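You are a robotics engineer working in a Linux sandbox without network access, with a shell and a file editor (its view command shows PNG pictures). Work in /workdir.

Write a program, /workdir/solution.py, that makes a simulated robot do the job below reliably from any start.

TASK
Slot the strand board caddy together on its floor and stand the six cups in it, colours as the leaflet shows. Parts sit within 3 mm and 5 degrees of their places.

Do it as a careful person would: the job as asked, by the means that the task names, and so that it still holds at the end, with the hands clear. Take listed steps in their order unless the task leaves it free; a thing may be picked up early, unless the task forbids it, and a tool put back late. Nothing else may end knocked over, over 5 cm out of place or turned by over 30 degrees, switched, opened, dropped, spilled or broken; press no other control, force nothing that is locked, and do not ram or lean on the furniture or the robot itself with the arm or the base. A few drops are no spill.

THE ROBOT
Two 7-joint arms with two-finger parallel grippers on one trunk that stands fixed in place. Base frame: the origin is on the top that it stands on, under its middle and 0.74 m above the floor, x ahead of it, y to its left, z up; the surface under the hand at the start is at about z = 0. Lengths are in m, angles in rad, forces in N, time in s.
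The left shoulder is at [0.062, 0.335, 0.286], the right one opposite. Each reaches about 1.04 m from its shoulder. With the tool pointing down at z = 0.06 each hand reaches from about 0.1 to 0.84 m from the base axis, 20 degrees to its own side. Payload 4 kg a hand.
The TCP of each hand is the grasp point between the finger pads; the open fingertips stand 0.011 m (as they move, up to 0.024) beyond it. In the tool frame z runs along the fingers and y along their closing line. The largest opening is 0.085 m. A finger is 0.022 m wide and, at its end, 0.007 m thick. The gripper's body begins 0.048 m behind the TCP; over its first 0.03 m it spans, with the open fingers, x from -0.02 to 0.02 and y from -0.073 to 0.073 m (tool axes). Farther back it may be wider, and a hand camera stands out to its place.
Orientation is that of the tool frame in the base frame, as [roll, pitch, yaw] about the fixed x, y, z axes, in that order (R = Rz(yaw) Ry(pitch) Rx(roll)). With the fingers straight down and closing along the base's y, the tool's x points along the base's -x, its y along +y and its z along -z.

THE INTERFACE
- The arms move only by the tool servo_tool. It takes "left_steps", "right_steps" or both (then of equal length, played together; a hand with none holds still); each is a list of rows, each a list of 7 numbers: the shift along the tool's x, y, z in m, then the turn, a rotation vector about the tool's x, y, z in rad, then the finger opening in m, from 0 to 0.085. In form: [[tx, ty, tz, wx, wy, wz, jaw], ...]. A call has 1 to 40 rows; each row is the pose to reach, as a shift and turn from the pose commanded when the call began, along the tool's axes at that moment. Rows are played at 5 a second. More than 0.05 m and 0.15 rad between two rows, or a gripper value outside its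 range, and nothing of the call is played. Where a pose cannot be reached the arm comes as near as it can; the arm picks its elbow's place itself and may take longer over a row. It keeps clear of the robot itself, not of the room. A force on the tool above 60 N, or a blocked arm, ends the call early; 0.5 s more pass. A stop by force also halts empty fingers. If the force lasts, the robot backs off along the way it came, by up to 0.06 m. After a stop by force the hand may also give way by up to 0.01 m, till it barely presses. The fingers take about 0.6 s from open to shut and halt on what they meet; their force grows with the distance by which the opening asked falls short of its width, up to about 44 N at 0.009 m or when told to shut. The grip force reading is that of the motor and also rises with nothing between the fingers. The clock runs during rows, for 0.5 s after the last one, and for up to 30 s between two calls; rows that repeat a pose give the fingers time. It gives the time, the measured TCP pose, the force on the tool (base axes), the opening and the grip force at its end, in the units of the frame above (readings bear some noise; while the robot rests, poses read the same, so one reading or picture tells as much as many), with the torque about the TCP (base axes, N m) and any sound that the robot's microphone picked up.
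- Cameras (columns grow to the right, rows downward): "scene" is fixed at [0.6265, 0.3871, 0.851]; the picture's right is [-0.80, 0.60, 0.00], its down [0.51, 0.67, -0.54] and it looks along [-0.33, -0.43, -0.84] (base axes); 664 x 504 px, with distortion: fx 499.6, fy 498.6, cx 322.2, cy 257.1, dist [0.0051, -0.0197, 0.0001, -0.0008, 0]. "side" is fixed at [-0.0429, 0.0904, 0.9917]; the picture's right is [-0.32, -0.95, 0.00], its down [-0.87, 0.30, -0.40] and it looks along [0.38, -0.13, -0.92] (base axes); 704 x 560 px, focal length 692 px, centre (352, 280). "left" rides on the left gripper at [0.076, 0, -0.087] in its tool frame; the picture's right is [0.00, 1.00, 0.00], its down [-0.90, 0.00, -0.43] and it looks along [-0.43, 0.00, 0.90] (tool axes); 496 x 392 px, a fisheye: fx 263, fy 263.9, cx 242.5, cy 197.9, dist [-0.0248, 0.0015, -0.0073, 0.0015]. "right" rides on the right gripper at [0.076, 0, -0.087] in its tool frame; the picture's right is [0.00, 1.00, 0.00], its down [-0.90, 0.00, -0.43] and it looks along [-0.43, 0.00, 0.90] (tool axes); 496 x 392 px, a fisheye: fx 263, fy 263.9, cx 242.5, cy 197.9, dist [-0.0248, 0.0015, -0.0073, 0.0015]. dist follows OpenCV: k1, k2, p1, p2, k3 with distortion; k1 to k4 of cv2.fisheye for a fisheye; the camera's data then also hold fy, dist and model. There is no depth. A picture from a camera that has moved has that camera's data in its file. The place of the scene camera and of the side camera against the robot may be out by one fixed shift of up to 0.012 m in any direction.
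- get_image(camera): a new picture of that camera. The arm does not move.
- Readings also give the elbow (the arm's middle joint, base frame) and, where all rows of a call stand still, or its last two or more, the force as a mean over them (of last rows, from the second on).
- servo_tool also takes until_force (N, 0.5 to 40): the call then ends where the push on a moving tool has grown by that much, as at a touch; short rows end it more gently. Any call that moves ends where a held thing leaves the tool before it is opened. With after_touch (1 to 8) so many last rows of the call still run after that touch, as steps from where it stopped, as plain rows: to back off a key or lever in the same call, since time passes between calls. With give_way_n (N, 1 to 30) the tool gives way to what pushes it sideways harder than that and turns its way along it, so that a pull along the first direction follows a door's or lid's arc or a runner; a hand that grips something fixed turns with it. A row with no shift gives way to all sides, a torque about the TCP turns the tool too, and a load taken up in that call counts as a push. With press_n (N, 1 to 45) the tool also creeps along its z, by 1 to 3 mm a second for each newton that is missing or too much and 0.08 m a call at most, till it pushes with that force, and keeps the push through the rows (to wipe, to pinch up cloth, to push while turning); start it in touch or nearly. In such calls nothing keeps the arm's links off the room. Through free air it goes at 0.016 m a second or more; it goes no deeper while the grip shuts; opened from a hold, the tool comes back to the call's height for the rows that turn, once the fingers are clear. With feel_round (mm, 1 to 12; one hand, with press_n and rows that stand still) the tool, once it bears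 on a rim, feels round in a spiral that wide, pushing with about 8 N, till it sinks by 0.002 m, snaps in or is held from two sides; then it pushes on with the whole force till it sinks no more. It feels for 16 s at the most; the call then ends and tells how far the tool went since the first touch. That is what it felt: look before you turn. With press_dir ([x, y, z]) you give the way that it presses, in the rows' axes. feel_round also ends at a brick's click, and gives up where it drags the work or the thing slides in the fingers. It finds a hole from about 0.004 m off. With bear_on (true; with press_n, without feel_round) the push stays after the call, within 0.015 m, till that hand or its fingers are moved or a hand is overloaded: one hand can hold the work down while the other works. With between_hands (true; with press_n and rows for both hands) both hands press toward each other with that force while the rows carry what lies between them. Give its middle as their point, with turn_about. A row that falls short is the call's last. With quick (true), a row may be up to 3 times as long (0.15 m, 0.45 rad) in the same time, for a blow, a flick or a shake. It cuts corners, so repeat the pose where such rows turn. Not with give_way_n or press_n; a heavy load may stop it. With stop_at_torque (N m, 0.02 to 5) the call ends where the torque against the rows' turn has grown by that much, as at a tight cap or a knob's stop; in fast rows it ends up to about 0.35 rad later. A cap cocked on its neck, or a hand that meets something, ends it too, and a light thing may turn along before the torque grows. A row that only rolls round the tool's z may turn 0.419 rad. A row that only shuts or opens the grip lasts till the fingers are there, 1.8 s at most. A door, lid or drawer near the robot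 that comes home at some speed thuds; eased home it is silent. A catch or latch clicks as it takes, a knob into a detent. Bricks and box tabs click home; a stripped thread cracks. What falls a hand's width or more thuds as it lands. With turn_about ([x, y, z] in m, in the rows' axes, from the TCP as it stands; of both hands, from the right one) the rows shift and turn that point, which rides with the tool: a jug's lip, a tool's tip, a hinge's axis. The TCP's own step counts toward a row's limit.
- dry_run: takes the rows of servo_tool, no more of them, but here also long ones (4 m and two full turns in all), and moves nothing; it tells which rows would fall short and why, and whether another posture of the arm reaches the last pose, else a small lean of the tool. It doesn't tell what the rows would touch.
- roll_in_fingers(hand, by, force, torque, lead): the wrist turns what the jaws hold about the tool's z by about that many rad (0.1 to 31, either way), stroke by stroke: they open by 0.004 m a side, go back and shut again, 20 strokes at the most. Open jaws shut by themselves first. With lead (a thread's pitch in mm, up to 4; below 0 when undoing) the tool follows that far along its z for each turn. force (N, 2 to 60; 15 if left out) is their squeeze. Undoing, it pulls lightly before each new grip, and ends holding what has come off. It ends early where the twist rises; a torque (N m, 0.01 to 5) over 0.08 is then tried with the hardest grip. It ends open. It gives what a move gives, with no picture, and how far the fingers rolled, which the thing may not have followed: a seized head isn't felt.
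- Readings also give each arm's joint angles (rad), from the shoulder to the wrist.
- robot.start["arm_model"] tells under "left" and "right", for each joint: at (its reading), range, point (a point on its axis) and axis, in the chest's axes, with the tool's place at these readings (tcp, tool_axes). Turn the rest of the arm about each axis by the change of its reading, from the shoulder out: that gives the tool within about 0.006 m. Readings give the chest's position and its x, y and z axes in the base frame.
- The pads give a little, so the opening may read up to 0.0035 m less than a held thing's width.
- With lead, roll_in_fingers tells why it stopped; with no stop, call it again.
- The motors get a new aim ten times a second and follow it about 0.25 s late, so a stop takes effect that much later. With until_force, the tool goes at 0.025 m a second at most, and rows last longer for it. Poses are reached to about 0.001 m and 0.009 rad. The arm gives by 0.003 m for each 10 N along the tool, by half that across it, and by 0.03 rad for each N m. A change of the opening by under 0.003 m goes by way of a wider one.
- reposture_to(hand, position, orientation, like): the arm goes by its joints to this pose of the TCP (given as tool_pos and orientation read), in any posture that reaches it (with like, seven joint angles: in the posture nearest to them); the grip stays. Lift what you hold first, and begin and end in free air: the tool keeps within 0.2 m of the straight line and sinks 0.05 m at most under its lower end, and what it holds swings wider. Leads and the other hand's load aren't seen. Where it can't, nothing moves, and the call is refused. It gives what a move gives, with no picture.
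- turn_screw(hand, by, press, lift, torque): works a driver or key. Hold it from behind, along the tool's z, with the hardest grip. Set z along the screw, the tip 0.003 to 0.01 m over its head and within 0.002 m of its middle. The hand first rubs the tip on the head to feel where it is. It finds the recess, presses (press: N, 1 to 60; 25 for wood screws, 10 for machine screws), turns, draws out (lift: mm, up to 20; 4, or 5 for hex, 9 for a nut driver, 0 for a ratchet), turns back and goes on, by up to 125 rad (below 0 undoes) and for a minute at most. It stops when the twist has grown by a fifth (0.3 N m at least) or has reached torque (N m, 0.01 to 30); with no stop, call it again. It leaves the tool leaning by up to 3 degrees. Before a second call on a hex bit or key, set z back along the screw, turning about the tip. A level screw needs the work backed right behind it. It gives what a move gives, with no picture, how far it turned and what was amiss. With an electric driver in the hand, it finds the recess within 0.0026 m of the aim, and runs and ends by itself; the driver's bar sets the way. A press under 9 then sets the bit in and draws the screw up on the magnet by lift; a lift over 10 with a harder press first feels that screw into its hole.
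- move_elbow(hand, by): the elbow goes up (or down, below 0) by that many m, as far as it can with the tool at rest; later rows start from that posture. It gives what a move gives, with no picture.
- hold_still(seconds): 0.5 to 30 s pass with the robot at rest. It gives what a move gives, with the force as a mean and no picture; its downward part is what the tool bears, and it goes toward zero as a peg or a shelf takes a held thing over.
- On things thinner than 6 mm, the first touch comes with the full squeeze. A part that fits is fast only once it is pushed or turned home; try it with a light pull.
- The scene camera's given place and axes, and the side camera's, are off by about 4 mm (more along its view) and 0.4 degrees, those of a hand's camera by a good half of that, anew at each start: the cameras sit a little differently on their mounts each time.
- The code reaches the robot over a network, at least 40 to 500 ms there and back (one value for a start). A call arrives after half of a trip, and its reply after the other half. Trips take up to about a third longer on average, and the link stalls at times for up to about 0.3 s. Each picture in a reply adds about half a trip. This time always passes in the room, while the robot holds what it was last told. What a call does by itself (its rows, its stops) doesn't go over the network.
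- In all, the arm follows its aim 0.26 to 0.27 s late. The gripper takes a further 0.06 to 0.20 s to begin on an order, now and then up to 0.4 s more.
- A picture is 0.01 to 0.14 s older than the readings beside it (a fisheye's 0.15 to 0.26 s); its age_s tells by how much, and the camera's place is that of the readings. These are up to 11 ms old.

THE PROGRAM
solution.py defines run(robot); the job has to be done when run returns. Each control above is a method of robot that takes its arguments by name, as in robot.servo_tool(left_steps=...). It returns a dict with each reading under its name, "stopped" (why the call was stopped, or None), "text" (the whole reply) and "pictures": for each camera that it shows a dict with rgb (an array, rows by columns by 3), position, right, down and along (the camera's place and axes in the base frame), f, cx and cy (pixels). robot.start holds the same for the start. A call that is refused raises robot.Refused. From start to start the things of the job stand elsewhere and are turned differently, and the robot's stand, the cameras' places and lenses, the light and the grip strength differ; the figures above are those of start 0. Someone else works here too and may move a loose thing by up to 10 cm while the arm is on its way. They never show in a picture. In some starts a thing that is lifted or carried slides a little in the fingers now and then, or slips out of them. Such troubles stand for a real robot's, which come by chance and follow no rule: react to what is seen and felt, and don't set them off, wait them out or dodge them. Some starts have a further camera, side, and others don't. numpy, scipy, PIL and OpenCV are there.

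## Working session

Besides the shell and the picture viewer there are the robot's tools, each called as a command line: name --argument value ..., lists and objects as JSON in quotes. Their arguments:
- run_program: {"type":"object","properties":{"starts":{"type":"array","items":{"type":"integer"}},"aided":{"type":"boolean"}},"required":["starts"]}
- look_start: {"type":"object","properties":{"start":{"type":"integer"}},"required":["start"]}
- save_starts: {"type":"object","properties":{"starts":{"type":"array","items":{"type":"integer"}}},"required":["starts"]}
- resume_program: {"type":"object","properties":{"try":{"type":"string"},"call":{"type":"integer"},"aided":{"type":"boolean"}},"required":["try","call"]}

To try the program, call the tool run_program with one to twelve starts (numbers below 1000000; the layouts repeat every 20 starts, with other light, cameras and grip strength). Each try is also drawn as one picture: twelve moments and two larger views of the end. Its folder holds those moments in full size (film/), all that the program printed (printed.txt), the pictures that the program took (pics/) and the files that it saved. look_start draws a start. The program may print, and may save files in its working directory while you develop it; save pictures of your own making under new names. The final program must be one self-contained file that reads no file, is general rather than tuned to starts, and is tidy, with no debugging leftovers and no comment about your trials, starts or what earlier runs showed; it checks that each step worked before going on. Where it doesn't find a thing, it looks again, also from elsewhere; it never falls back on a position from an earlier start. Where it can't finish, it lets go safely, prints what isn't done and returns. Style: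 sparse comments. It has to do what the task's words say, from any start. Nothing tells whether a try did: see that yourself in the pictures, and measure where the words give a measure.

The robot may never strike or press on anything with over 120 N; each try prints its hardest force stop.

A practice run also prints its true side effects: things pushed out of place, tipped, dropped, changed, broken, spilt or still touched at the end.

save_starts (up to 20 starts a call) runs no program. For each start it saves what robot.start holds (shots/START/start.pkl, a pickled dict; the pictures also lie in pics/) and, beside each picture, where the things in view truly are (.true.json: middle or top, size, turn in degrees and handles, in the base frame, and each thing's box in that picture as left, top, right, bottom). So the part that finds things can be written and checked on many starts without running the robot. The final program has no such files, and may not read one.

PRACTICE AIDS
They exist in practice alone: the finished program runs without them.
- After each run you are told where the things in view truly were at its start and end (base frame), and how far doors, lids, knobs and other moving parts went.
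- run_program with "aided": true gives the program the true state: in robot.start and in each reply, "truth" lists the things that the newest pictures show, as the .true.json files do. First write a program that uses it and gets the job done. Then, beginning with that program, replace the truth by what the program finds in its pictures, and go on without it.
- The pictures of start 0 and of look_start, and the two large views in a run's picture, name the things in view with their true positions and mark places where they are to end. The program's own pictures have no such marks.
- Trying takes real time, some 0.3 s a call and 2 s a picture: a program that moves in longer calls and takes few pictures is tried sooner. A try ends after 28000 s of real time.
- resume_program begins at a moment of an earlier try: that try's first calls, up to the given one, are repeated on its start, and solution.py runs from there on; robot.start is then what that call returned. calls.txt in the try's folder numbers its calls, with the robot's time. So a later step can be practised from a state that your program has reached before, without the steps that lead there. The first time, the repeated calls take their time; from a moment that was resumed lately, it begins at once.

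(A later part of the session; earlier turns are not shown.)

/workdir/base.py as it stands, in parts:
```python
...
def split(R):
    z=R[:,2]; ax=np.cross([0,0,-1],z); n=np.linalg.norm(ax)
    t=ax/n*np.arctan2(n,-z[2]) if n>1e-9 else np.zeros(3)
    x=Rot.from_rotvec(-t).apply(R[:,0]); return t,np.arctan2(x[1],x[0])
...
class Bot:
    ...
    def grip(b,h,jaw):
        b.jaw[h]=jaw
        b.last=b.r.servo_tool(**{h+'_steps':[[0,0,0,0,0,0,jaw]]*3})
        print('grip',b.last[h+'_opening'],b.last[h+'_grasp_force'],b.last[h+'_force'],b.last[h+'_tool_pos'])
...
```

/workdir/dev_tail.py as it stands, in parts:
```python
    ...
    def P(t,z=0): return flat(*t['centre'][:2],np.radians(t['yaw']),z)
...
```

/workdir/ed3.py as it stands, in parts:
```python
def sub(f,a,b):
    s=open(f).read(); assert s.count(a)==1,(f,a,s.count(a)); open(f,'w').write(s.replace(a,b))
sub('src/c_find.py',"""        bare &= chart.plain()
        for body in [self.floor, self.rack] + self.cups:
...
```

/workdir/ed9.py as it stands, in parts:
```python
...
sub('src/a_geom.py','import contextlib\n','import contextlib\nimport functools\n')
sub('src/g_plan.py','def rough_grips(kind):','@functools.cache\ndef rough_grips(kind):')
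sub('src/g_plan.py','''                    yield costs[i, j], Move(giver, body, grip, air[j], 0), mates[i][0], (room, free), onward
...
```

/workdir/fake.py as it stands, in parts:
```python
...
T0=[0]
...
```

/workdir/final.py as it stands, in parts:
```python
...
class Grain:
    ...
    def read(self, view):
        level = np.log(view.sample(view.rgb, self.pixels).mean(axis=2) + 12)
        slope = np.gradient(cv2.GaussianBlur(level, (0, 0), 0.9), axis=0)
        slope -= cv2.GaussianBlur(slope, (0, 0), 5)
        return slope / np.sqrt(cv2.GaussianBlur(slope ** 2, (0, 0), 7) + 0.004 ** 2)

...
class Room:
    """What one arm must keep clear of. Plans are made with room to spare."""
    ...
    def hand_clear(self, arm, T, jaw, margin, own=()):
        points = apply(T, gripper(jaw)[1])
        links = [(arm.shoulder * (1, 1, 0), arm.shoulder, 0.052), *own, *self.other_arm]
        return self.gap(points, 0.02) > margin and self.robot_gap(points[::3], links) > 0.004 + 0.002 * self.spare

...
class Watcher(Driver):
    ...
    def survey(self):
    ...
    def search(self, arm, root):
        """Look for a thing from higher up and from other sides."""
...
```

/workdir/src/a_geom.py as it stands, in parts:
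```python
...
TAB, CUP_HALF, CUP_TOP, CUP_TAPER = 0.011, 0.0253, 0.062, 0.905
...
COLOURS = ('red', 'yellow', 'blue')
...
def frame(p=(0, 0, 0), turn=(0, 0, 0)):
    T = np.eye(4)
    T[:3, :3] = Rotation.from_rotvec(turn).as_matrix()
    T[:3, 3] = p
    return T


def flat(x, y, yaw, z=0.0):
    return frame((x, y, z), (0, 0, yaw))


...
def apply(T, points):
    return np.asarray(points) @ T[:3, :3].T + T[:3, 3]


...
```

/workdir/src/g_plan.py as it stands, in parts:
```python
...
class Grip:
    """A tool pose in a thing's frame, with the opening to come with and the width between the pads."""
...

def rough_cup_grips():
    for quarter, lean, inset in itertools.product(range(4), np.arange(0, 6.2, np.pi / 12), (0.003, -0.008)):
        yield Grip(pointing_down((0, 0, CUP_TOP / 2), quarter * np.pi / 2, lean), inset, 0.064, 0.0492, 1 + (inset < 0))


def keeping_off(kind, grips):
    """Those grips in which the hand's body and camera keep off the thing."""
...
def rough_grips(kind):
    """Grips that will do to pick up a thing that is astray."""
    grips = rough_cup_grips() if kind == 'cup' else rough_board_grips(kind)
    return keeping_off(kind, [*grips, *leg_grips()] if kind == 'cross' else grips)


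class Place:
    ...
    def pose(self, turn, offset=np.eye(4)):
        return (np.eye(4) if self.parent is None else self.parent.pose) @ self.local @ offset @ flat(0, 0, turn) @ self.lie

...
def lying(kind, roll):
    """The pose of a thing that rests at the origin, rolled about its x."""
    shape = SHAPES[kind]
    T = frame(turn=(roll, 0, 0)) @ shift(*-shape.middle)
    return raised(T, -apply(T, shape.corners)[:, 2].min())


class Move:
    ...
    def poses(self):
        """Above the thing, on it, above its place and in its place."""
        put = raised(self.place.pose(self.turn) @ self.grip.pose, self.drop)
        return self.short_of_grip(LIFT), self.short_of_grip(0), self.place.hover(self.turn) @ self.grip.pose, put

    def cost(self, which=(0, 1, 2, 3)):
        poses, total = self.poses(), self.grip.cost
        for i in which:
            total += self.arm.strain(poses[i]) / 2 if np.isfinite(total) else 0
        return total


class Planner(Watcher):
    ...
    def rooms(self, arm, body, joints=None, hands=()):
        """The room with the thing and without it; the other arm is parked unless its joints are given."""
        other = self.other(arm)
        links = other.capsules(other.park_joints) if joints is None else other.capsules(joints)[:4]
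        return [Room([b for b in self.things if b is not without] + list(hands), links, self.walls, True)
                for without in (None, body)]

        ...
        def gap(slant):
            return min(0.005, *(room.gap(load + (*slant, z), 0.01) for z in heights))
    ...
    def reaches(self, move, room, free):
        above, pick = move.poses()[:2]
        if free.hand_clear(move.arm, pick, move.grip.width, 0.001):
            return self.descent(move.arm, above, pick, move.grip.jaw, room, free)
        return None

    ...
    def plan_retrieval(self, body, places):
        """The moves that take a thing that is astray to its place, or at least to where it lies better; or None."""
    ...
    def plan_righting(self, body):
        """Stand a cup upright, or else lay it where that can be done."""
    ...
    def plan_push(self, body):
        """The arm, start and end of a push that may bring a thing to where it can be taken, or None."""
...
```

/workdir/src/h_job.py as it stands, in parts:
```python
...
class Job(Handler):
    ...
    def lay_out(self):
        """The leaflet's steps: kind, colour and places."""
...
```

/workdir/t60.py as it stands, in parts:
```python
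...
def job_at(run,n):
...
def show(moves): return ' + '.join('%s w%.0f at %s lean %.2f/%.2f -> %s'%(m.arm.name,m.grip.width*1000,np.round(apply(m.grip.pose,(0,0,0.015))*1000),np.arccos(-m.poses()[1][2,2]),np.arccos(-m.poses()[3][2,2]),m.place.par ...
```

run_program --starts '[308,309,310,311,312,313,314,315,316,317,318,319]'

```text
start 308: the program ran to its end; ended at 1008 s after 443 calls; force stops 0; side effects: none; picture: runs/046_start308/film.png
truly, at the start (base frame, m): caddy floor middle [0.386, -0.037, 0.006], turned 86.0 degrees; caddy side middle [0.241, 0.257, 0.034], turned -69.0 degrees; caddy side middle [0.342, 0.296, 0.034], turned -69.0 degrees; cross board middle [0.275, 0.27, 0.028], turned -69.0 degrees; cross board middle [0.309, 0.283, 0.028], turned -69.0 degrees; cross board middle [0.376, 0.308, 0.028], turned -69.0 degrees; cross board middle [0.41, 0.321, 0.028], turned -69.0 degrees; handle board middle [0.443, 0.334, 0.066], turned -69.0 degrees; red parts cup middle [0.534, -0.29, 0.031], turned 157.0 degrees; red parts cup middle [0.401, -0.332, 0.031], turned 61.0 degrees; yellow parts cup middle [0.2, 0.014, 0.031], turned 37.0 degrees; yellow parts cup middle [0.053, -0.17, 0.031], turned 173.0 degrees; blue parts cup middle [0.429, -0.239, 0.031], turned 151.0 degrees; blue parts cup middle [0.096, -0.03, 0.031], turned 163.0 degrees; caddy leaflet middle [0.636, 0.078, 0.133], turned -87.0 degrees; slotted board holder middle [0.342, 0.296, 0.011], turned -69.0 degrees
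truly, at the end (base frame, m): caddy floor middle [0.389, -0.035, 0.006], turned 86.0 degrees; caddy side middle [0.327, -0.03, 0.029], turned -94.0 degrees; caddy side middle [0.453, -0.039, 0.029], turned -94.0 degrees; cross board middle [0.383, -0.128, 0.034], turned 176.0 degrees; cross board middle [0.388, -0.066, 0.034], turned 176.0 degrees; cross board middle [0.392, -0.003, 0.034], turned -4.0 degrees; cross board middle [0.397, 0.06, 0.034], turned 176.0 degrees; handle board middle [0.39, -0.034, 0.072], turned -94.0 degrees; red parts cup middle [0.417, -0.1, 0.043], turned 176.0 degrees; red parts cup middle [0.363, 0.029, 0.043], turned 85.0 degrees; yellow parts cup middle [0.358, -0.033, 0.043], turned -4.0 degrees; yellow parts cup middle [0.421, -0.037, 0.043], turned 86.0 degrees; blue parts cup middle [0.353, -0.095, 0.043], turned 176.0 degrees; blue parts cup middle [0.426, 0.025, 0.043], turned 176.0 degrees; caddy leaflet middle [0.636, 0.078, 0.133], turned -87.0 degrees; spacer sleeve middle [0.385, -0.415, 0.011], turned -90.0 degrees
The caddy is together and the six cups stand in it.

start 309: the program ran to its end; ended at 1120 s after 471 calls; force stops 0; side effects: none; picture: runs/046_start309/film.png
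truly, at the start (base frame, m): caddy floor middle [0.233, -0.027, 0.006], turned -88.0 degrees; caddy side middle [0.19, 0.288, 0.034], turned -91.0 degrees; caddy side middle [0.298, 0.286, 0.034], turned -91.0 degrees; cross board middle [0.226, 0.287, 0.028], turned -91.0 degrees; cross board middle [0.262, 0.287, 0.028], turned -91.0 degrees; cross board middle [0.334, 0.286, 0.028], turned -91.0 degrees; cross board middle [0.37, 0.286, 0.028], turned -91.0 degrees; handle board middle [0.406, 0.285, 0.066], turned -91.0 degrees; red parts cup middle [0.041, -0.119, 0.031], turned -140.0 degrees; red parts cup middle [0.336, -0.216, 0.031], turned 42.0 degrees; yellow parts cup middle [0.394, -0.012, 0.031], turned 81.0 degrees; yellow parts cup middle [0.441, -0.39, 0.031], turned 91.0 degrees; blue parts cup middle [0.491, -0.241, 0.031], turned -8.0 degrees; blue parts cup middle [0.212, -0.247, 0.031], turned -102.0 degrees; caddy leaflet middle [0.568, 0.02, 0.133], turned -92.0 degrees; slotted board holder middle [0.298, 0.286, 0.011], turned -91.0 degrees
truly, at the end (base frame, m): caddy floor middle [0.233, -0.032, 0.006], turned -88.0 degrees; caddy side middle [0.17, -0.035, 0.029], turned -88.0 degrees; caddy side middle [0.296, -0.029, 0.029], turned -87.0 degrees; cross board middle [0.235, -0.064, 0.034], turned -178.0 degrees; cross board middle [0.232, -0.001, 0.034], turned -177.0 degrees; cross board middle [0.229, 0.062, 0.034], turned -177.0 degrees; cross board middle [0.238, -0.127, 0.034], turned -177.0 degrees; handle board middle [0.233, -0.032, 0.072], turned -87.0 degrees; red parts cup middle [0.267, -0.094, 0.043], turned -88.0 degrees; red parts cup middle [0.199, 0.029, 0.043], turned 92.0 degrees; yellow parts cup middle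 [0.265, -0.031, 0.043], turned 93.0 degrees; yellow parts cup middle [0.202, -0.034, 0.043], turned -177.0 degrees; blue parts cup middle [0.261, 0.034, 0.043], turned 3.0 degrees; blue parts cup middle [0.205, -0.096, 0.043], turned 3.0 degrees; caddy leaflet middle [0.569, 0.021, 0.133], turned -91.0 degrees; spacer sleeve middle [0.285, -0.415, 0.011], turned -90.0 degrees
The caddy is together and the six cups stand in it.

start 310: the program ran to its end; ended at 1096 s after 443 calls; force stops 0; side effects: none; picture: runs/046_start310/film.png
truly, at the start (base frame, m): caddy floor middle [0.341, -0.124, 0.006], turned -100.0 degrees; caddy side middle [0.268, 0.234, 0.034], turned -109.0 degrees; caddy side middle [0.37, 0.199, 0.034], turned -109.0 degrees; cross board middle [0.302, 0.223, 0.028], turned -109.0 degrees; cross board middle [0.336, 0.211, 0.028], turned -109.0 degrees; cross board middle [0.404, 0.187, 0.028], turned -109.0 degrees; cross board middle [0.438, 0.175, 0.028], turned -109.0 degrees; handle board middle [0.472, 0.163, 0.066], turned -109.0 degrees; red parts cup middle [0.096, -0.201, 0.031], turned -170.0 degrees; red parts cup middle [0.558, -0.308, 0.031], turned 6.0 degrees; yellow parts cup middle [0.449, -0.373, 0.031], turned -99.0 degrees; yellow parts cup middle [0.526, -0.469, 0.031], turned 53.0 degrees; blue parts cup middle [0.509, -0.227, 0.031], turned -64.0 degrees; blue parts cup middle [0.321, -0.324, 0.031], turned -117.0 degrees; slotted board holder middle [0.37, 0.199, 0.011], turned -109.0 degrees; caddy leaflet middle [0.672, -0.035, 0.133], turned -89.0 degrees
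truly, at the end (base frame, m): caddy floor middle [0.342, -0.125, 0.006], turned -99.0 degrees; caddy side middle [0.279, -0.115, 0.029], turned -99.0 degrees; caddy side middle [0.404, -0.135, 0.029], turned -99.0 degrees; cross board middle [0.337, -0.156, 0.034], turned 171.0 degrees; cross board middle [0.346, -0.094, 0.034], turned 171.0 degrees; cross board middle [0.356, -0.032, 0.034], turned 171.0 degrees; cross board middle [0.327, -0.218, 0.034], turned -9.0 degrees; handle board middle [0.341, -0.125, 0.072], turned -99.0 degrees; red parts cup middle [0.321, -0.06, 0.043], turned -99.0 degrees; red parts cup middle [0.362, -0.191, 0.043], turned -10.0 degrees; yellow parts cup middle [0.374, -0.131, 0.043], turned -99.0 degrees; yellow parts cup middle [0.31, -0.121, 0.043], turned 81.0 degrees; blue parts cup middle [0.301, -0.184, 0.043], turned -9.0 degrees; blue parts cup middle [0.383, -0.068, 0.043], turned -9.0 degrees; caddy leaflet middle [0.672, -0.035, 0.133], turned -89.0 degrees; slotted board holder middle [0.37, 0.199, 0.011], turned -110.0 degrees
The caddy is together and the six cups stand in it.

start 311: the program ran to its end; ended at 809 s after 359 calls; force stops 0; side effects: none; picture: runs/046_start311/film.png
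truly, at the start (base frame, m): caddy floor middle [0.388, 0.0, 0.006], turned 9.0 degrees; caddy side middle [0.195, 0.297, 0.034], turned -100.0 degrees; caddy side middle [0.301, 0.279, 0.034], turned -100.0 degrees; cross board middle [0.23, 0.291, 0.028], turned -100.0 degrees; cross board middle [0.266, 0.285, 0.028], turned -100.0 degrees; cross board middle [0.337, 0.272, 0.028], turned -100.0 degrees; cross board middle [0.372, 0.266, 0.028], turned -100.0 degrees; handle board middle [0.408, 0.26, 0.066], turned -100.0 degrees; red parts cup middle [0.202, -0.08, 0.031], turned 113.0 degrees; red parts cup middle [0.287, -0.162, 0.031], turned -37.0 degrees; yellow parts cup middle [0.366, -0.319, 0.031], turned 142.0 degrees; yellow parts cup middle [0.405, -0.227, 0.031], turned -34.0 degrees; blue parts cup middle [0.577, -0.291, 0.031], turned 77.0 degrees; blue parts cup middle [0.257, -0.26, 0.031], turned -129.0 degrees; slotted board holder middle [0.301, 0.279, 0.011], turned -100.0 degrees; caddy leaflet middle [0.657, 0.038, 0.133], turned -87.0 degrees
truly, at the end (base frame, m): caddy floor middle [0.392, 0.003, 0.006], turned 9.0 degrees; caddy side middle [0.382, 0.065, 0.029], turned -171.0 degrees; caddy side middle [0.402, -0.059, 0.029], turned -171.0 degrees; cross board middle [0.299, -0.011, 0.034], turned -81.0 degrees; cross board middle [0.361, -0.002, 0.034], turned -81.0 degrees; cross board middle [0.423, 0.008, 0.034], turned -81.0 degrees; cross board middle [0.486, 0.018, 0.034], turned -81.0 degrees; handle board middle [0.392, 0.003, 0.072], turned -171.0 degrees; red parts cup middle [0.45, 0.044, 0.043], turned 99.0 degrees; red parts cup middle [0.336, -0.037, 0.043], turned 99.0 degrees; yellow parts cup middle [0.387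, 0.034, 0.043], turned -171.0 degrees; yellow parts cup middle [0.397, -0.029, 0.043], turned 9.0 degrees; blue parts cup middle [0.325, 0.024, 0.043], turned 99.0 degrees; blue parts cup middle [0.46, -0.02, 0.043], turned -171.0 degrees; caddy leaflet middle [0.657, 0.038, 0.133], turned -87.0 degrees; slotted board holder middle [0.304, 0.278, 0.011], turned -100.0 degrees
The caddy is together and the six cups stand in it.

start 312: the program ran to its end; ended at 1532 s after 595 calls; force stops 0; side effects: none; picture: runs/046_start312/film.png
truly, at the start (base frame, m): caddy floor middle [0.157, -0.149, 0.006], turned 178.0 degrees; caddy side middle [0.148, 0.085, 0.034], turned -75.0 degrees; caddy side middle [0.252, 0.113, 0.034], turned -75.0 degrees; cross board middle [0.183, 0.094, 0.028], turned -75.0 degrees; cross board middle [0.218, 0.104, 0.028], turned -75.0 degrees; cross board middle [0.287, 0.122, 0.028], turned -75.0 degrees; cross board middle [0.322, 0.132, 0.028], turned -75.0 degrees; handle board middle [0.357, 0.141, 0.066], turned -75.0 degrees; red parts cup middle [0.39, -0.15, 0.031], turned 149.0 degrees; red parts cup middle [0.411, -0.38, 0.031], turned -27.0 degrees; yellow parts cup middle [0.165, -0.344, 0.031], turned -99.0 degrees; yellow parts cup middle [0.38, -0.55, 0.031], turned 0.0 degrees; blue parts cup middle [0.174, -0.447, 0.031], turned 150.0 degrees; blue parts cup middle [0.275, -0.361, 0.031], turned -95.0 degrees; caddy leaflet middle [0.568, -0.115, 0.133], turned -92.0 degrees; spacer sleeve middle [0.285, -0.565, 0.011], turned -90.0 degrees
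truly, at the end (base frame, m): caddy floor middle [0.194, -0.151, 0.006], turned 177.0 degrees; caddy side middle [0.191, -0.214, 0.029], turned -3.0 degrees; caddy side middle [0.197, -0.088, 0.029], turned 177.0 degrees; cross board middle [0.162, -0.15, 0.034], turned -93.0 degrees; cross board middle [0.225, -0.153, 0.034], turned 87.0 degrees; cross board middle [0.288, -0.156, 0.034], turned -93.0 degrees; cross board middle [0.099, -0.147, 0.034], turned -93.0 degrees; handle board middle [0.193, -0.151, 0.072], turned -3.0 degrees; red parts cup middle [0.131, -0.181, 0.043], turned 88.0 degrees; red parts cup middle [0.259, -0.122, 0.043], turned -2.0 degrees; yellow parts cup middle [0.193, -0.184, 0.043], turned 177.0 degrees; yellow parts cup middle [0.196, -0.119, 0.043], turned 88.0 degrees; blue parts cup middle [0.256, -0.186, 0.043], turned -93.0 degrees; blue parts cup middle [0.132, -0.118, 0.043], turned 87.0 degrees; slotted board holder middle [0.253, 0.113, 0.011], turned -75.0 degrees; caddy leaflet middle [0.568, -0.115, 0.133], turned -92.0 degrees
The caddy is together and the six cups stand in it.

start 313: the program ran to its end; ended at 1085 s after 428 calls; force stops 0; side effects: none; picture: runs/046_start313/film.png
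truly, at the start (base frame, m): caddy floor middle [0.374, -0.137, 0.006], turned -94.0 degrees; caddy side middle [0.253, 0.17, 0.034], turned -68.0 degrees; caddy side middle [0.353, 0.21, 0.034], turned -68.0 degrees; cross board middle [0.287, 0.183, 0.028], turned -68.0 degrees; cross board middle [0.32, 0.197, 0.028], turned -68.0 degrees; cross board middle [0.387, 0.224, 0.028], turned -68.0 degrees; cross board middle [0.42, 0.237, 0.028], turned -68.0 degrees; handle board middle [0.453, 0.251, 0.066], turned -68.0 degrees; red parts cup middle [0.226, -0.081, 0.031], turned 47.0 degrees; red parts cup middle [0.19, -0.311, 0.031], turned 81.0 degrees; yellow parts cup middle [0.518, -0.373, 0.031], turned -143.0 degrees; yellow parts cup middle [0.432, -0.352, 0.031], turned 108.0 degrees; blue parts cup middle [0.511, -0.104, 0.031], turned 92.0 degrees; blue parts cup middle [0.29, -0.349, 0.031], turned 114.0 degrees; slotted board holder middle [0.353, 0.21, 0.011], turned -68.0 degrees; caddy leaflet middle [0.673, -0.082, 0.133], turned -88.0 degrees
truly, at the end (base frame, m): caddy floor middle [0.377, -0.133, 0.006], turned -94.0 degrees; caddy side middle [0.314, -0.128, 0.029], turned -94.0 degrees; caddy side middle [0.44, -0.137, 0.029], turned -94.0 degrees; cross board middle [0.375, -0.164, 0.034], turned -4.0 degrees; cross board middle [0.379, -0.101, 0.034], turned -4.0 degrees; cross board middle [0.384, -0.038, 0.034], turned -4.0 degrees; cross board middle [0.37, -0.226, 0.034], turned -4.0 degrees; handle board middle [0.377, -0.132, 0.072], turned -94.0 degrees; red parts cup middle [0.025, -0.243, 0.025], turned 33.0 degrees; red parts cup middle [0.403, -0.198, 0.043], turned -4.0 degrees; yellow parts cup middle [0.346,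 -0.131, 0.043], turned -94.0 degrees; yellow parts cup middle [0.409, -0.135, 0.043], turned 86.0 degrees; blue parts cup middle [0.34, -0.193, 0.043], turned 86.0 degrees; blue parts cup middle [0.412, -0.072, 0.043], turned 86.0 degrees; caddy leaflet middle [0.673, -0.082, 0.133], turned -88.0 degrees; slotted board holder middle [0.353, 0.21, 0.011], turned -68.0 degrees
Going on, though no arm can bring the red cup to its place.
Going on, though no arm can bring the red cup to its place.
Going on, though no arm can bring the red cup to its place.
Not in place: red cup.

start 314: the program ran to its end; ended at 1351 s after 500 calls; force stops 0; side effects: none; picture: runs/046_start314/film.png
truly, at the start (base frame, m): caddy floor middle [0.418, 0.238, 0.006], turned -177.0 degrees; caddy side middle [0.152, 0.629, 0.034], turned -117.0 degrees; caddy side middle [0.249, 0.58, 0.034], turned -117.0 degrees; cross board middle [0.184, 0.612, 0.028], turned -117.0 degrees; cross board middle [0.217, 0.596, 0.028], turned -117.0 degrees; cross board middle [0.281, 0.564, 0.028], turned -117.0 degrees; cross board middle [0.313, 0.548, 0.028], turned -117.0 degrees; handle board middle [0.345, 0.532, 0.066], turned -117.0 degrees; red parts cup middle [0.063, 0.123, 0.031], turned -99.0 degrees; red parts cup middle [0.209, 0.022, 0.031], turned 74.0 degrees; yellow parts cup middle [0.562, -0.028, 0.031], turned 1.0 degrees; yellow parts cup middle [0.471, 0.038, 0.031], turned 135.0 degrees; blue parts cup middle [0.239, 0.107, 0.031], turned 36.0 degrees; blue parts cup middle [0.211, 0.23, 0.031], turned -100.0 degrees; slotted board holder middle [0.249, 0.58, 0.011], turned -117.0 degrees; spacer sleeve middle [0.385, -0.115, 0.011], turned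 -90.0 degrees
truly, at the end (base frame, m): caddy floor middle [0.418, 0.239, 0.006], turned -176.0 degrees; caddy side middle [0.422, 0.177, 0.029], turned -176.0 degrees; caddy side middle [0.414, 0.303, 0.029], turned -176.0 degrees; cross board middle [0.324, 0.233, 0.034], turned -86.0 degrees; cross board middle [0.387, 0.237, 0.034], turned 94.0 degrees; cross board middle [0.513, 0.246, 0.034], turned -86.0 degrees; cross board middle [0.45, 0.242, 0.034], turned -86.0 degrees; handle board middle [0.419, 0.24, 0.072], turned -176.0 degrees; red parts cup middle [0.079, 0.048, 0.025], turned -96.0 degrees; red parts cup middle [0.358, 0.203, 0.043], turned 94.0 degrees; yellow parts cup middle [0.415, 0.27, 0.043], turned 4.0 degrees; yellow parts cup middle [0.42, 0.208, 0.043], turned -176.0 degrees; blue parts cup middle [0.352, 0.267, 0.043], turned 4.0 degrees; blue parts cup middle [0.482, 0.213, 0.043], turned 94.0 degrees; caddy leaflet middle [0.682, 0.26, 0.133], turned -89.0 degrees; spacer sleeve middle [0.385, -0.115, 0.011], turned -90.0 degrees
Going on, though no arm can bring the red cup to its place.
Going on, though no arm can bring the red cup to its place.
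Going on, though no arm can bring the red cup to its place.
Not in place: red cup.

start 315: the program ran to its end; ended at 939 s after 402 calls; force stops 0; side effects: none; picture: runs/046_start315/film.png
truly, at the start (base frame, m): caddy floor middle [0.354, -0.094, 0.006], turned -91.0 degrees; caddy side middle [0.225, 0.262, 0.034], turned -109.0 degrees; caddy side middle [0.327, 0.226, 0.034], turned -109.0 degrees; cross board middle [0.259, 0.25, 0.028], turned -109.0 degrees; cross board middle [0.293, 0.238, 0.028], turned -109.0 degrees; cross board middle [0.361, 0.214, 0.028], turned -109.0 degrees; cross board middle [0.395, 0.202, 0.028], turned -109.0 degrees; handle board middle [0.428, 0.19, 0.066], turned -109.0 degrees; red parts cup middle [0.164, -0.114, 0.031], turned 58.0 degrees; red parts cup middle [0.44, -0.305, 0.031], turned 114.0 degrees; yellow parts cup middle [0.353, -0.267, 0.031], turned 104.0 degrees; yellow parts cup middle [0.385, -0.399, 0.031], turned -178.0 degrees; blue parts cup middle [0.495, -0.144, 0.031], turned 123.0 degrees; blue parts cup middle [0.204, -0.345, 0.031], turned 170.0 degrees; caddy leaflet middle [0.664, -0.122, 0.133], turned -92.0 degrees; slotted board holder middle [0.327, 0.226, 0.011], turned -109.0 degrees
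truly, at the end (base frame, m): caddy floor middle [0.357, -0.094, 0.006], turned -91.0 degrees; caddy side middle [0.294, -0.093, 0.029], turned -91.0 degrees; caddy side middle [0.42, -0.096, 0.029], turned -91.0 degrees; cross board middle [0.355, -0.189, 0.034], turned 179.0 degrees; cross board middle [0.356, -0.126, 0.034], turned 179.0 degrees; cross board middle [0.358, -0.063, 0.034], turned 179.0 degrees; cross board middle [0.359, 0.0, 0.034], turned 179.0 degrees; handle board middle [0.357, -0.095, 0.072], turned -91.0 degrees; red parts cup middle [0.388, -0.157, 0.043], turned -1.0 degrees; red parts cup middle [0.326, -0.03, 0.043], turned 179.0 degrees; yellow parts cup middle [0.389, -0.095, 0.043], turned 89.0 degrees; yellow parts cup middle [0.324, -0.094, 0.043], turned -91.0 degrees; blue parts cup middle [0.389, -0.032, 0.043], turned 179.0 degrees; blue parts cup middle [0.323, -0.156, 0.043], turned 89.0 degrees; caddy leaflet middle [0.664, -0.122, 0.133], turned -92.0 degrees; slotted board holder middle [0.326, 0.226, 0.011], turned -110.0 degrees
The caddy is together and the six cups stand in it.

start 316: the program ran to its end; ended at 1289 s after 523 calls; force stops 0; side effects: none; picture: runs/046_start316/film.png
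truly, at the start (base frame, m): caddy floor middle [0.3, -0.071, 0.006], turned -167.0 degrees; caddy side middle [0.171, 0.23, 0.034], turned -104.0 degrees; caddy side middle [0.276, 0.204, 0.034], turned -104.0 degrees; cross board middle [0.206, 0.221, 0.028], turned -104.0 degrees; cross board middle [0.241, 0.213, 0.028], turned -104.0 degrees; cross board middle [0.311, 0.195, 0.028], turned -104.0 degrees; cross board middle [0.346, 0.187, 0.028], turned -104.0 degrees; handle board middle [0.381, 0.178, 0.066], turned -104.0 degrees; red parts cup middle [0.487, -0.376, 0.031], turned 136.0 degrees; red parts cup middle [0.005, -0.212, 0.031], turned 175.0 degrees; yellow parts cup middle [0.399, -0.244, 0.031], turned 12.0 degrees; yellow parts cup middle [0.41, -0.5, 0.031], turned -37.0 degrees; blue parts cup middle [0.276, -0.264, 0.031], turned 49.0 degrees; blue parts cup middle [0.079, -0.106, 0.031], turned 132.0 degrees; caddy leaflet middle [0.562, -0.034, 0.133], turned -88.0 degrees; slotted board holder middle [0.276, 0.204, 0.011], turned -104.0 degrees
truly, at the end (base frame, m): caddy floor middle [0.295, -0.076, 0.006], turned -166.0 degrees; caddy side middle [0.28, -0.015, 0.029], turned -166.0 degrees; caddy side middle [0.31, -0.137, 0.029], turned -166.0 degrees; cross board middle [0.387, -0.053, 0.034], turned -76.0 degrees; cross board middle [0.325, -0.068, 0.034], turned -76.0 degrees; cross board middle [0.265, -0.083, 0.034], turned -76.0 degrees; cross board middle [0.203, -0.099, 0.034], turned -76.0 degrees; handle board middle [0.295, -0.076, 0.072], turned -166.0 degrees; red parts cup middle [0.242, -0.121, 0.043], turned -165.0 degrees; red parts cup middle [0.348, -0.031, 0.043], turned -166.0 degrees; yellow parts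 cup middle [0.303, -0.105, 0.043], turned 14.0 degrees; yellow parts cup middle [0.287, -0.046, 0.043], turned 14.0 degrees; blue parts cup middle [0.227, -0.06, 0.043], turned 104.0 degrees; blue parts cup middle [0.363, -0.091, 0.043], turned 15.0 degrees; caddy leaflet middle [0.562, -0.034, 0.133], turned -88.0 degrees; slotted board holder middle [0.276, 0.204, 0.011], turned -104.0 degrees
The caddy is together and the six cups stand in it.

start 317: the program ran to its end; ended at 1119 s after 412 calls; force stops 0; side effects: none; picture: runs/046_start317/film.png
truly, at the start (base frame, m): caddy floor middle [0.33, -0.015, 0.006], turned 59.0 degrees; caddy side middle [0.262, 0.365, 0.034], turned -108.0 degrees; caddy side middle [0.364, 0.332, 0.034], turned -108.0 degrees; cross board middle [0.296, 0.354, 0.028], turned -108.0 degrees; cross board middle [0.33, 0.343, 0.028], turned -108.0 degrees; cross board middle [0.399, 0.32, 0.028], turned -108.0 degrees; cross board middle [0.433, 0.309, 0.028], turned -108.0 degrees; handle board middle [0.467, 0.298, 0.066], turned -108.0 degrees; red parts cup middle [0.21, -0.328, 0.031], turned -42.0 degrees; red parts cup middle [0.294, -0.348, 0.031], turned 166.0 degrees; yellow parts cup middle [0.373, -0.212, 0.031], turned -58.0 degrees; yellow parts cup middle [0.512, -0.011, 0.031], turned 6.0 degrees; blue parts cup middle [0.55, -0.234, 0.031], turned -161.0 degrees; blue parts cup middle [0.512, -0.357, 0.031], turned 24.0 degrees; slotted board holder middle [0.364, 0.332, 0.011], turned -108.0 degrees; caddy leaflet middle [0.667, 0.071, 0.133], turned -91.0 degrees
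truly, at the end (base frame, m): caddy floor middle [0.329, -0.014, 0.006], turned 58.0 degrees; caddy side middle [0.276, 0.019, 0.029], turned -122.0 degrees; caddy side middle [0.383, -0.047, 0.029], turned -122.0 degrees; cross board middle [0.346, 0.012, 0.034], turned 148.0 degrees; cross board middle [0.313, -0.041, 0.034], turned 148.0 degrees; cross board middle [0.28, -0.095, 0.034], turned 148.0 degrees; cross board middle [0.379, 0.066, 0.034], turned 148.0 degrees; handle board middle [0.329, -0.015, 0.072], turned -122.0 degrees; red parts cup middle [0.323, -0.084, 0.043], turned -121.0 degrees; red parts cup middle [0.336, 0.058, 0.043], turned 148.0 degrees; yellow parts cup middle [0.356, -0.029, 0.043], turned 148.0 degrees; yellow parts cup middle [0.303, 0.003, 0.043], turned -31.0 degrees; blue parts cup middle [0.271, -0.051, 0.043], turned -122.0 degrees; blue parts cup middle [0.39, 0.023, 0.043], turned 58.0 degrees; caddy leaflet middle [0.667, 0.071, 0.133], turned -91.0 degrees
The caddy is together and the six cups stand in it.

start 318: the program ran to its end; ended at 1035 s after 420 calls; force stops 0; side effects: none; picture: runs/046_start318/film.png
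truly, at the start (base frame, m): caddy floor middle [0.395, -0.218, 0.006], turned -98.0 degrees; caddy side middle [0.178, 0.07, 0.034], turned -91.0 degrees; caddy side middle [0.286, 0.068, 0.034], turned -91.0 degrees; cross board middle [0.214, 0.069, 0.028], turned -91.0 degrees; cross board middle [0.25, 0.069, 0.028], turned -91.0 degrees; cross board middle [0.322, 0.067, 0.028], turned -91.0 degrees; cross board middle [0.358, 0.067, 0.028], turned -91.0 degrees; handle board middle [0.394, 0.066, 0.066], turned -91.0 degrees; red parts cup middle [0.202, -0.333, 0.031], turned -15.0 degrees; red parts cup middle [0.21, -0.42, 0.031], turned 90.0 degrees; yellow parts cup middle [0.33, -0.51, 0.031], turned 30.0 degrees; yellow parts cup middle [0.532, -0.456, 0.031], turned 178.0 degrees; blue parts cup middle [0.442, -0.429, 0.031], turned 105.0 degrees; blue parts cup middle [0.095, -0.45, 0.031], turned -177.0 degrees; spacer sleeve middle [0.385, -0.615, 0.011], turned -90.0 degrees; caddy leaflet middle [0.652, -0.131, 0.133], turned -94.0 degrees
truly, at the end (base frame, m): caddy floor middle [0.396, -0.218, 0.006], turned -98.0 degrees; caddy side middle [0.459, -0.227, 0.029], turned -98.0 degrees; caddy side middle [0.334, -0.21, 0.029], turned -98.0 degrees; cross board middle [0.384, -0.312, 0.034], turned 172.0 degrees; cross board middle [0.392, -0.25, 0.034], turned 172.0 degrees; cross board middle [0.401, -0.187, 0.034], turned 172.0 degrees; cross board middle [0.409, -0.125, 0.034], turned 172.0 degrees; handle board middle [0.397, -0.218, 0.072], turned -98.0 degrees; red parts cup middle [0.374, -0.152, 0.043], turned -8.0 degrees; red parts cup middle [0.419, -0.284, 0.043], turned 83.0 degrees; yellow parts cup middle [0.364, -0.215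, 0.043], turned 82.0 degrees; yellow parts cup middle [0.427, -0.223, 0.043], turned 171.0 degrees; blue parts cup middle [0.356, -0.277, 0.043], turned 82.0 degrees; blue parts cup middle [0.436, -0.16, 0.043], turned -99.0 degrees; caddy leaflet middle [0.652, -0.131, 0.133], turned -94.0 degrees; slotted board holder middle [0.286, 0.068, 0.011], turned -91.0 degrees
The caddy is together and the six cups stand in it.

start 319: the program ran to its end; ended at 1299 s after 536 calls; force stops 0; side effects: none; picture: runs/046_start319/film.png
truly, at the start (base frame, m): caddy floor middle [0.255, -0.114, 0.006], turned -90.0 degrees; caddy side middle [0.157, 0.185, 0.034], turned -100.0 degrees; caddy side middle [0.263, 0.166, 0.034], turned -100.0 degrees; cross board middle [0.192, 0.179, 0.028], turned -100.0 degrees; cross board middle [0.228, 0.173, 0.028], turned -100.0 degrees; cross board middle [0.299, 0.16, 0.028], turned -100.0 degrees; cross board middle [0.334, 0.154, 0.028], turned -100.0 degrees; handle board middle [0.37, 0.148, 0.066], turned -100.0 degrees; red parts cup middle [0.288, -0.417, 0.031], turned 29.0 degrees; red parts cup middle [0.063, -0.195, 0.031], turned 17.0 degrees; yellow parts cup middle [0.495, -0.389, 0.031], turned 61.0 degrees; yellow parts cup middle [0.401, -0.55, 0.031], turned -67.0 degrees; blue parts cup middle [0.385, -0.314, 0.031], turned -86.0 degrees; blue parts cup middle [0.197, -0.33, 0.031], turned 5.0 degrees; caddy leaflet middle [0.567, -0.092, 0.133], turned -93.0 degrees; slotted board holder middle [0.263, 0.166, 0.011], turned -100.0 degrees
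truly, at the end (base frame, m): caddy floor middle [0.254, -0.118, 0.006], turned -90.0 degrees; caddy side middle [0.191, -0.119, 0.029], turned -90.0 degrees; caddy side middle [0.317, -0.118, 0.029], turned -90.0 degrees; cross board middle [0.254, -0.087, 0.034], turned -180.0 degrees; cross board middle [0.254, -0.024, 0.034], turned -180.0 degrees; cross board middle [0.255, -0.15, 0.034], turned -180.0 degrees; cross board middle [0.255, -0.213, 0.034], turned -180.0 degrees; handle board middle [0.254, -0.119, 0.072], turned -90.0 degrees; red parts cup middle [0.286, -0.179, 0.043], turned 1.0 degrees; red parts cup middle [0.223, -0.054, 0.043], turned 0.0 degrees; yellow parts cup middle [0.224, -0.12, 0.043], turned 90.0 degrees; yellow parts cup middle [0.287, -0.118, 0.043], turned 1.0 degrees; blue parts cup middle [0.286, -0.057, 0.043], turned 1.0 degrees; blue parts cup middle [0.223, -0.181, 0.043], turned -180.0 degrees; caddy leaflet middle [0.567, -0.092, 0.133], turned -93.0 degrees; slotted board holder middle [0.262, 0.166, 0.011], turned -100.0 degrees
The caddy is together and the six cups stand in it.
```

```bash
cd /workdir && for s in 313 314; do echo "--- $s"; grep -n "NOTE\|TROUBLE\|push option\| == " runs/046_start$s/log.txt | cut -c1-150 | awk '/dropped red/{f=1} f' | head -22; done
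```

```text
--- 313
274:823 NOTE dropped red cup 1 1 [ 344.  -109.   249.7] now [ 344.3 -109.3  249.6] 
275:825 NOTE recover the red cup slipped out of the right hand
291:858 NOTE found red cup 1.56 [  48. -242.   43.] [-0.49  0.29 -0.83] spot [ 344. -109.   30.]
300:888 NOTE found red cup 1.84 [  26. -244.   25.] [-0.85 -0.53  0.01] spot [  48. -242.   30.]
301:888 == left red cup [   0.    24.7   65.2 3102.8    0.     0. ] to [  404.3  -197.3    12.     -0.     -0.  -1635.9] w 0.0028
317:945    push option [-0.53  0.85] 0.055 -2.51 24
318:945    push option [-0.53  0.85] 0.03 -2.23 24
319:945    push option [0.85 0.53] 0.03 -1.88 24
320:945    push option [0.85 0.53] 0.055 -1.67 24
321:945    push option [-0.85 -0.53] 0.03 0.60 24
322:945 TROUBLE no arm can bring the red cup to its place None
327:945 == left blue cup [   24.7     3.5    66.9  2102.8 -2094.7   169.9] to [412.4 -71.9  12.    0.    0.  -65.8] w 0.0028
370:1009    push option [-0.53  0.85] 0.055 -2.51 24
371:1009    push option [-0.53  0.85] 0.03 -2.23 24
372:1009    push option [0.85 0.53] 0.03 -1.88 24
373:1009    push option [0.85 0.53] 0.055 -1.67 24
374:1009    push option [-0.85 -0.53] 0.03 0.60 24
375:1009 TROUBLE no arm can bring the red cup to its place None
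406:1042    push option [-0.53  0.85] 0.055 -2.51 24
407:1042    push option [-0.53  0.85] 0.03 -2.23 24
408:1042    push option [0.85 0.53] 0.03 -1.88 24
409:1042    push option [0.85 0.53] 0.055 -1.67 24
--- 314
```

```bash
cd /workdir && grep -n "NOTE\|TROUBLE\|push option\| == " runs/046_start314/log.txt | cut -c1-150 | awk '/red/{f=1} f' | head -24; python -c "
import cv2,numpy as np,glob
a=[cv2.imread('runs/046_start%d/film.png'%s)[600:,56:584] for s in (313,314)]
cv2.imwrite('v/a.png',np.hstack(a))"
```

```text
284:1028 == right red cup [ -24.7    0.    65.2 2201.9 2201.9   42.7] to [357.2 204.3  12.    0.    0.   65.4] w 0.0028
299:1061 == left red cup [   24.7    -3.5    66.9 -2129.1  2137.4   255.4] to [ 479.   275.5   12.     0.     0.  1636.4] w 0.0028
304:1095 NOTE recover the red cup slipped out of the left hand
319:1120 NOTE found red cup 1.79 [79. 48. 25.] [-0.09 -1.    0.02] spot [ 87. 116.  30.]
320:1120    push option [0.09 1.  ] 0.03 -1.48 0
321:1120    push option [ 1.   -0.09] 0.055 -1.46 0
322:1120    push option [ 1.   -0.09] 0.03 -1.01 0
323:1120    push option [0.09 1.  ] 0.055 -0.51 0
324:1120 TROUBLE no arm can bring the red cup to its place None
329:1120 == right blue cup [   -0.    -24.7    65.2 -3102.8     0.      0. ] to [483.1 212.6  12.    0.    0.   65.6] w 0.0028
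335:1174 NOTE dropped blue cup 1 1 [482.4 177.9 256.9] now [482.  177.6 257.2] 
336:1176 NOTE recover the blue cup slipped out of the right hand
350:1205 NOTE found blue cup 1.91 [559. 211.  38.] [0.27 0.01 0.96] spot [482. 178.  30.]
351:1205 == left blue cup [    3.5    24.7    66.9    -5.7 -2941.1    57. ] to [  482.9   212.7    12.      0.      0.  -1506.1] w 0.0028
392:1284    push option [0.09 1.  ] 0.03 -1.48 0
393:1284    push option [ 1.   -0.09] 0.055 -1.46 0
394:1284    push option [ 1.   -0.09] 0.03 -1.01 0
395:1284    push option [0.09 1.  ] 0.055 -0.51 0
396:1284 TROUBLE no arm can bring the red cup to its place None
427:1314    push option [0.09 1.  ] 0.03 -1.48 0
428:1314    push option [ 1.   -0.09] 0.055 -1.46 0
429:1314    push option [ 1.   -0.09] 0.03 -1.01 0
430:1314    push option [0.09 1.  ] 0.055 -0.51 0
431:1314 TROUBLE no arm can bring the red cup to its place None
```

View /workdir/v/a.png

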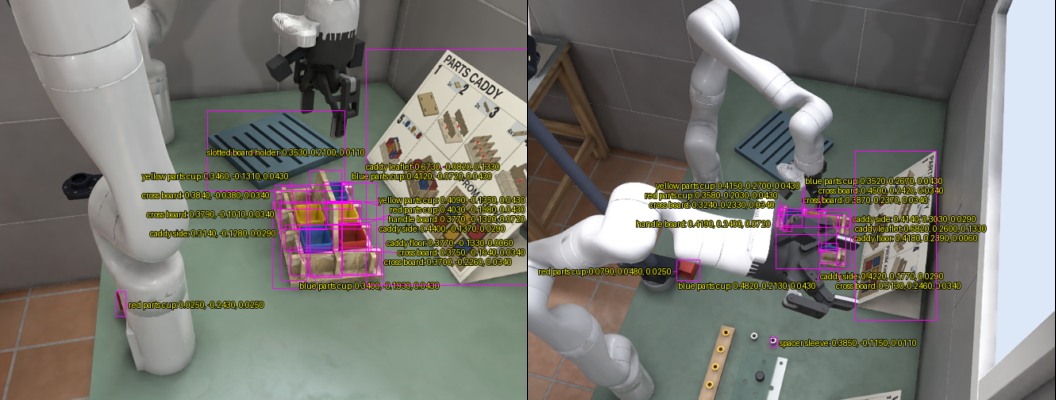

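```bash
cd /workdir && cat > ed10.py <<'E'
exec(open('ed3.py').read().split("sub('src")[0])
sub('src/g_plan.py','''def rough_cup_grips():
''','''def rough_cup_grips():
    """Across the cup from all round, and from its rim to its bottom."""
''')
sub('src/g_plan.py','''inset, 0.064, 0.0492, 1 + (inset < 0))
''','''inset, 0.064, 0.0492, 1 + (inset < 0))
    for flip, lean in itertools.product((-1, 1), np.arange(0, 6.2, np.pi / 12)):
        yield Grip(frame((0, 0, CUP_TOP / 2), (flip * np.pi / 2, 0, 0)) @ frame(turn=(0, lean, 0)), -0.009, 0.075, CUP_TOP, 3)
''')
E
python ed10.py; cat > t75.py <<'E'
exec(open('t60.py').read())
import time,re
def LOG(what,*a):
    if what=='say': print(*a)
def state(run):
    n=max(int(f[-7:-4]) for f in glob.glob(run+'/view*.pkl'))
    job=job_at(run,n)
    for b in job.things:
        if b.kind=='cup' and b.pose[2,2]<0.9: b.astray=True
    job.active=job.arms[1]; job.found.pattern=COLOURS*2; job.lay_out()
    return job
if __name__=='__main__' and sys.argv[0]=='t75.py':
  for a in sys.argv[1:]:
    job=state('runs/'+a); b=[b for b in job.things if b.astray][0]; print(a,b,np.round(b.middle*1000),b.pose[:3,2].round(2))
    t=time.time(); m=job.plan_righting(b); print('  retrieval',m and show(m),'%.0fs'%(time.time()-t))
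    if not m:
        for arm in job.arms:
            room,free=job.rooms(arm,b); job.known={}
            c=[0,0,0]
            for g in rough_grips('cup'):
                mv=Move(arm,b,g,job.stages[-1][2][0],0)
                if np.isfinite(mv.cost((0,1))):
                    c[0]+=1
                    if free.hand_clear(arm,mv.poses()[1],g.jaw,0.002):
                        c[1]+=1; ok=job.reaches(mv,room,free) is not None; c[2]+=ok
                        print('    ',arm.name,g.width,mv.poses()[1][:3,2].round(2),ok)
            print(arm.name,c)
E
export OMP_NUM_THREADS=1; (timeout 500 python t75.py 046_start313 > o1.txt 2>&1 & timeout 500 python t75.py 046_start314 > o2.txt 2>&1; wait); cat o1.txt o2.txt | cut -c1-200; grep -n "^POLE" src/*.py
```

```text
046_start313 red cup [  26. -244.   25.] [-0.85 -0.53  0.01]
  retrieval None 10s
     left 0.062 [ 0.36 -0.58 -0.73] False
     left 0.062 [ 0.24 -0.4  -0.88] False
     left 0.062 [ 0.36 -0.58 -0.73] False
left [60, 3, 0]
     right 0.062 [ 0.36 -0.58 -0.73] False
right [78, 1, 0]
046_start314 red cup [79. 48. 25.] [-0.09 -1.    0.02]
  retrieval right w62 at [ 6. 10. 31.] lean 0.51/0.52 -> [330.   0.   0.] 11s
src/d_motion.py:6:POLE = [((0, 0, 0.1), (-0.14, 0, 0.57), 0.022), ((-0.14, 0, 0.57), (-0.13, 0, 0.8), 0.03),
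```

```bash
cd /workdir && cat > t76.py <<'E'
exec(open('t60.py').read())
import time,re
rng=np.random.default_rng(int(sys.argv[1])); T0=time.time()
runs={}
for d in sorted(glob.glob('runs/0[2-4]*')):
    if d>'runs/029' and os.path.exists(d+'/survey.pkl') and os.path.exists(d+'/log.txt') and re.search(r'== \w+ \w+ cup',open(d+'/log.txt').read()): runs[int(d.split('start')[1])%20]=d
for lay in range(int(sys.argv[1])%2,20,2):
    run=runs[lay]; L=open(run+'/log.txt').read(); n=int(re.findall(r'#(\d+)',L[:re.search(r'== \w+ \w+ cup',L).start()])[-1])
    job=job_at(run,n); job.active=job.arms[1]; job.found.pattern=COLOURS*2; job.lay_out(); out=[]
    for k,cup in enumerate([b for b in job.things if b.kind=='cup']):
        was=cup.local; room=Room([b for b in job.things if b is not cup],[],job.walls)
        while True:
            xy=was[:2,3]+rng.normal(0,0.04,2); roll=rng.choice([np.pi/2,0,np.pi],p=[0.75,0.2,0.05])
            T=flat(*xy,rng.uniform(0,6.3))@lying('cup',roll); P=apply(T,cup.shape.skin)
            if xy[0]>-0.03 and room.gap(P+(0,0,0.001),0.02)>0.001 and min(np.linalg.norm(P[:,:2]-a.shoulder[:2],axis=1).min() for a in job.arms)>0.047: break
        cup.local,cup.astray=T,True; t=time.time()
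        m=job.plan_retrieval(cup,job.stages[3+k][2]); p=None if m else job.plan_push(cup)
        out.append('ok%.0f'%(m[0].grip.width*1000) if m else ('PUSH' if p else 'FAIL')+str(np.round(xy*1000))+str(T[:3,2].round(1)))
        cup.local,cup.astray=was,False
    print(lay,*out,'%.0fs'%(time.time()-T0),flush=True)
E
export OMP_NUM_THREADS=1; (timeout 570 python t76.py 0 > o1.txt 2>&1 & timeout 570 python t76.py 1 > o2.txt 2>&1; wait); cat o1.txt o2.txt | cut -c1-220
```

```text
0 ok3 ok49 ok51 ok51 ok49 ok49 25s
2 ok3 ok49 ok51 ok62 ok49 ok49 86s
4 ok49 ok51 ok51 ok51 ok49 ok51 142s
6 FAIL[ 291. -299.][-0. -0. -1.] ok51 ok51 FAIL[ 149. -317.][ 0.2 -1.   0. ] ok51 ok51 210s
8 ok51 ok49 ok49 ok51 ok49 ok62 346s
10 ok51 FAIL[ 562. -368.][ 0.  0. -1.] ok51 ok3 ok49 ok51 380s
12 ok49 ok3 ok49 ok62 ok49 ok3 452s
14 ok49 ok49 ok49 PUSH[522. 102.][ 0. -0. -1.] ok49 ok51 544s
1 ok51 ok51 ok51 ok49 ok49 ok62 30s
3 ok49 ok49 ok51 ok49 ok3 ok51 169s
5 ok51 ok3 ok49 ok49 ok49 ok49 207s
7 ok49 ok49 ok49 ok49 ok49 ok49 286s
9 ok62 ok49 ok62 ok49 ok49 ok49 403s
11 ok49 ok51 ok3 ok49 ok51 ok49 431s
13 FAIL[ 148. -346.][ 1.  -0.1  0. ] FAIL[180. -76.][-0.  0. -1.] ok49 PUSH[ 462. -323.][-0. -0. -1.] ok49 ok3 494s
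15 ok3 ok3 ok51 ok49 ok51 ok49 534s
```

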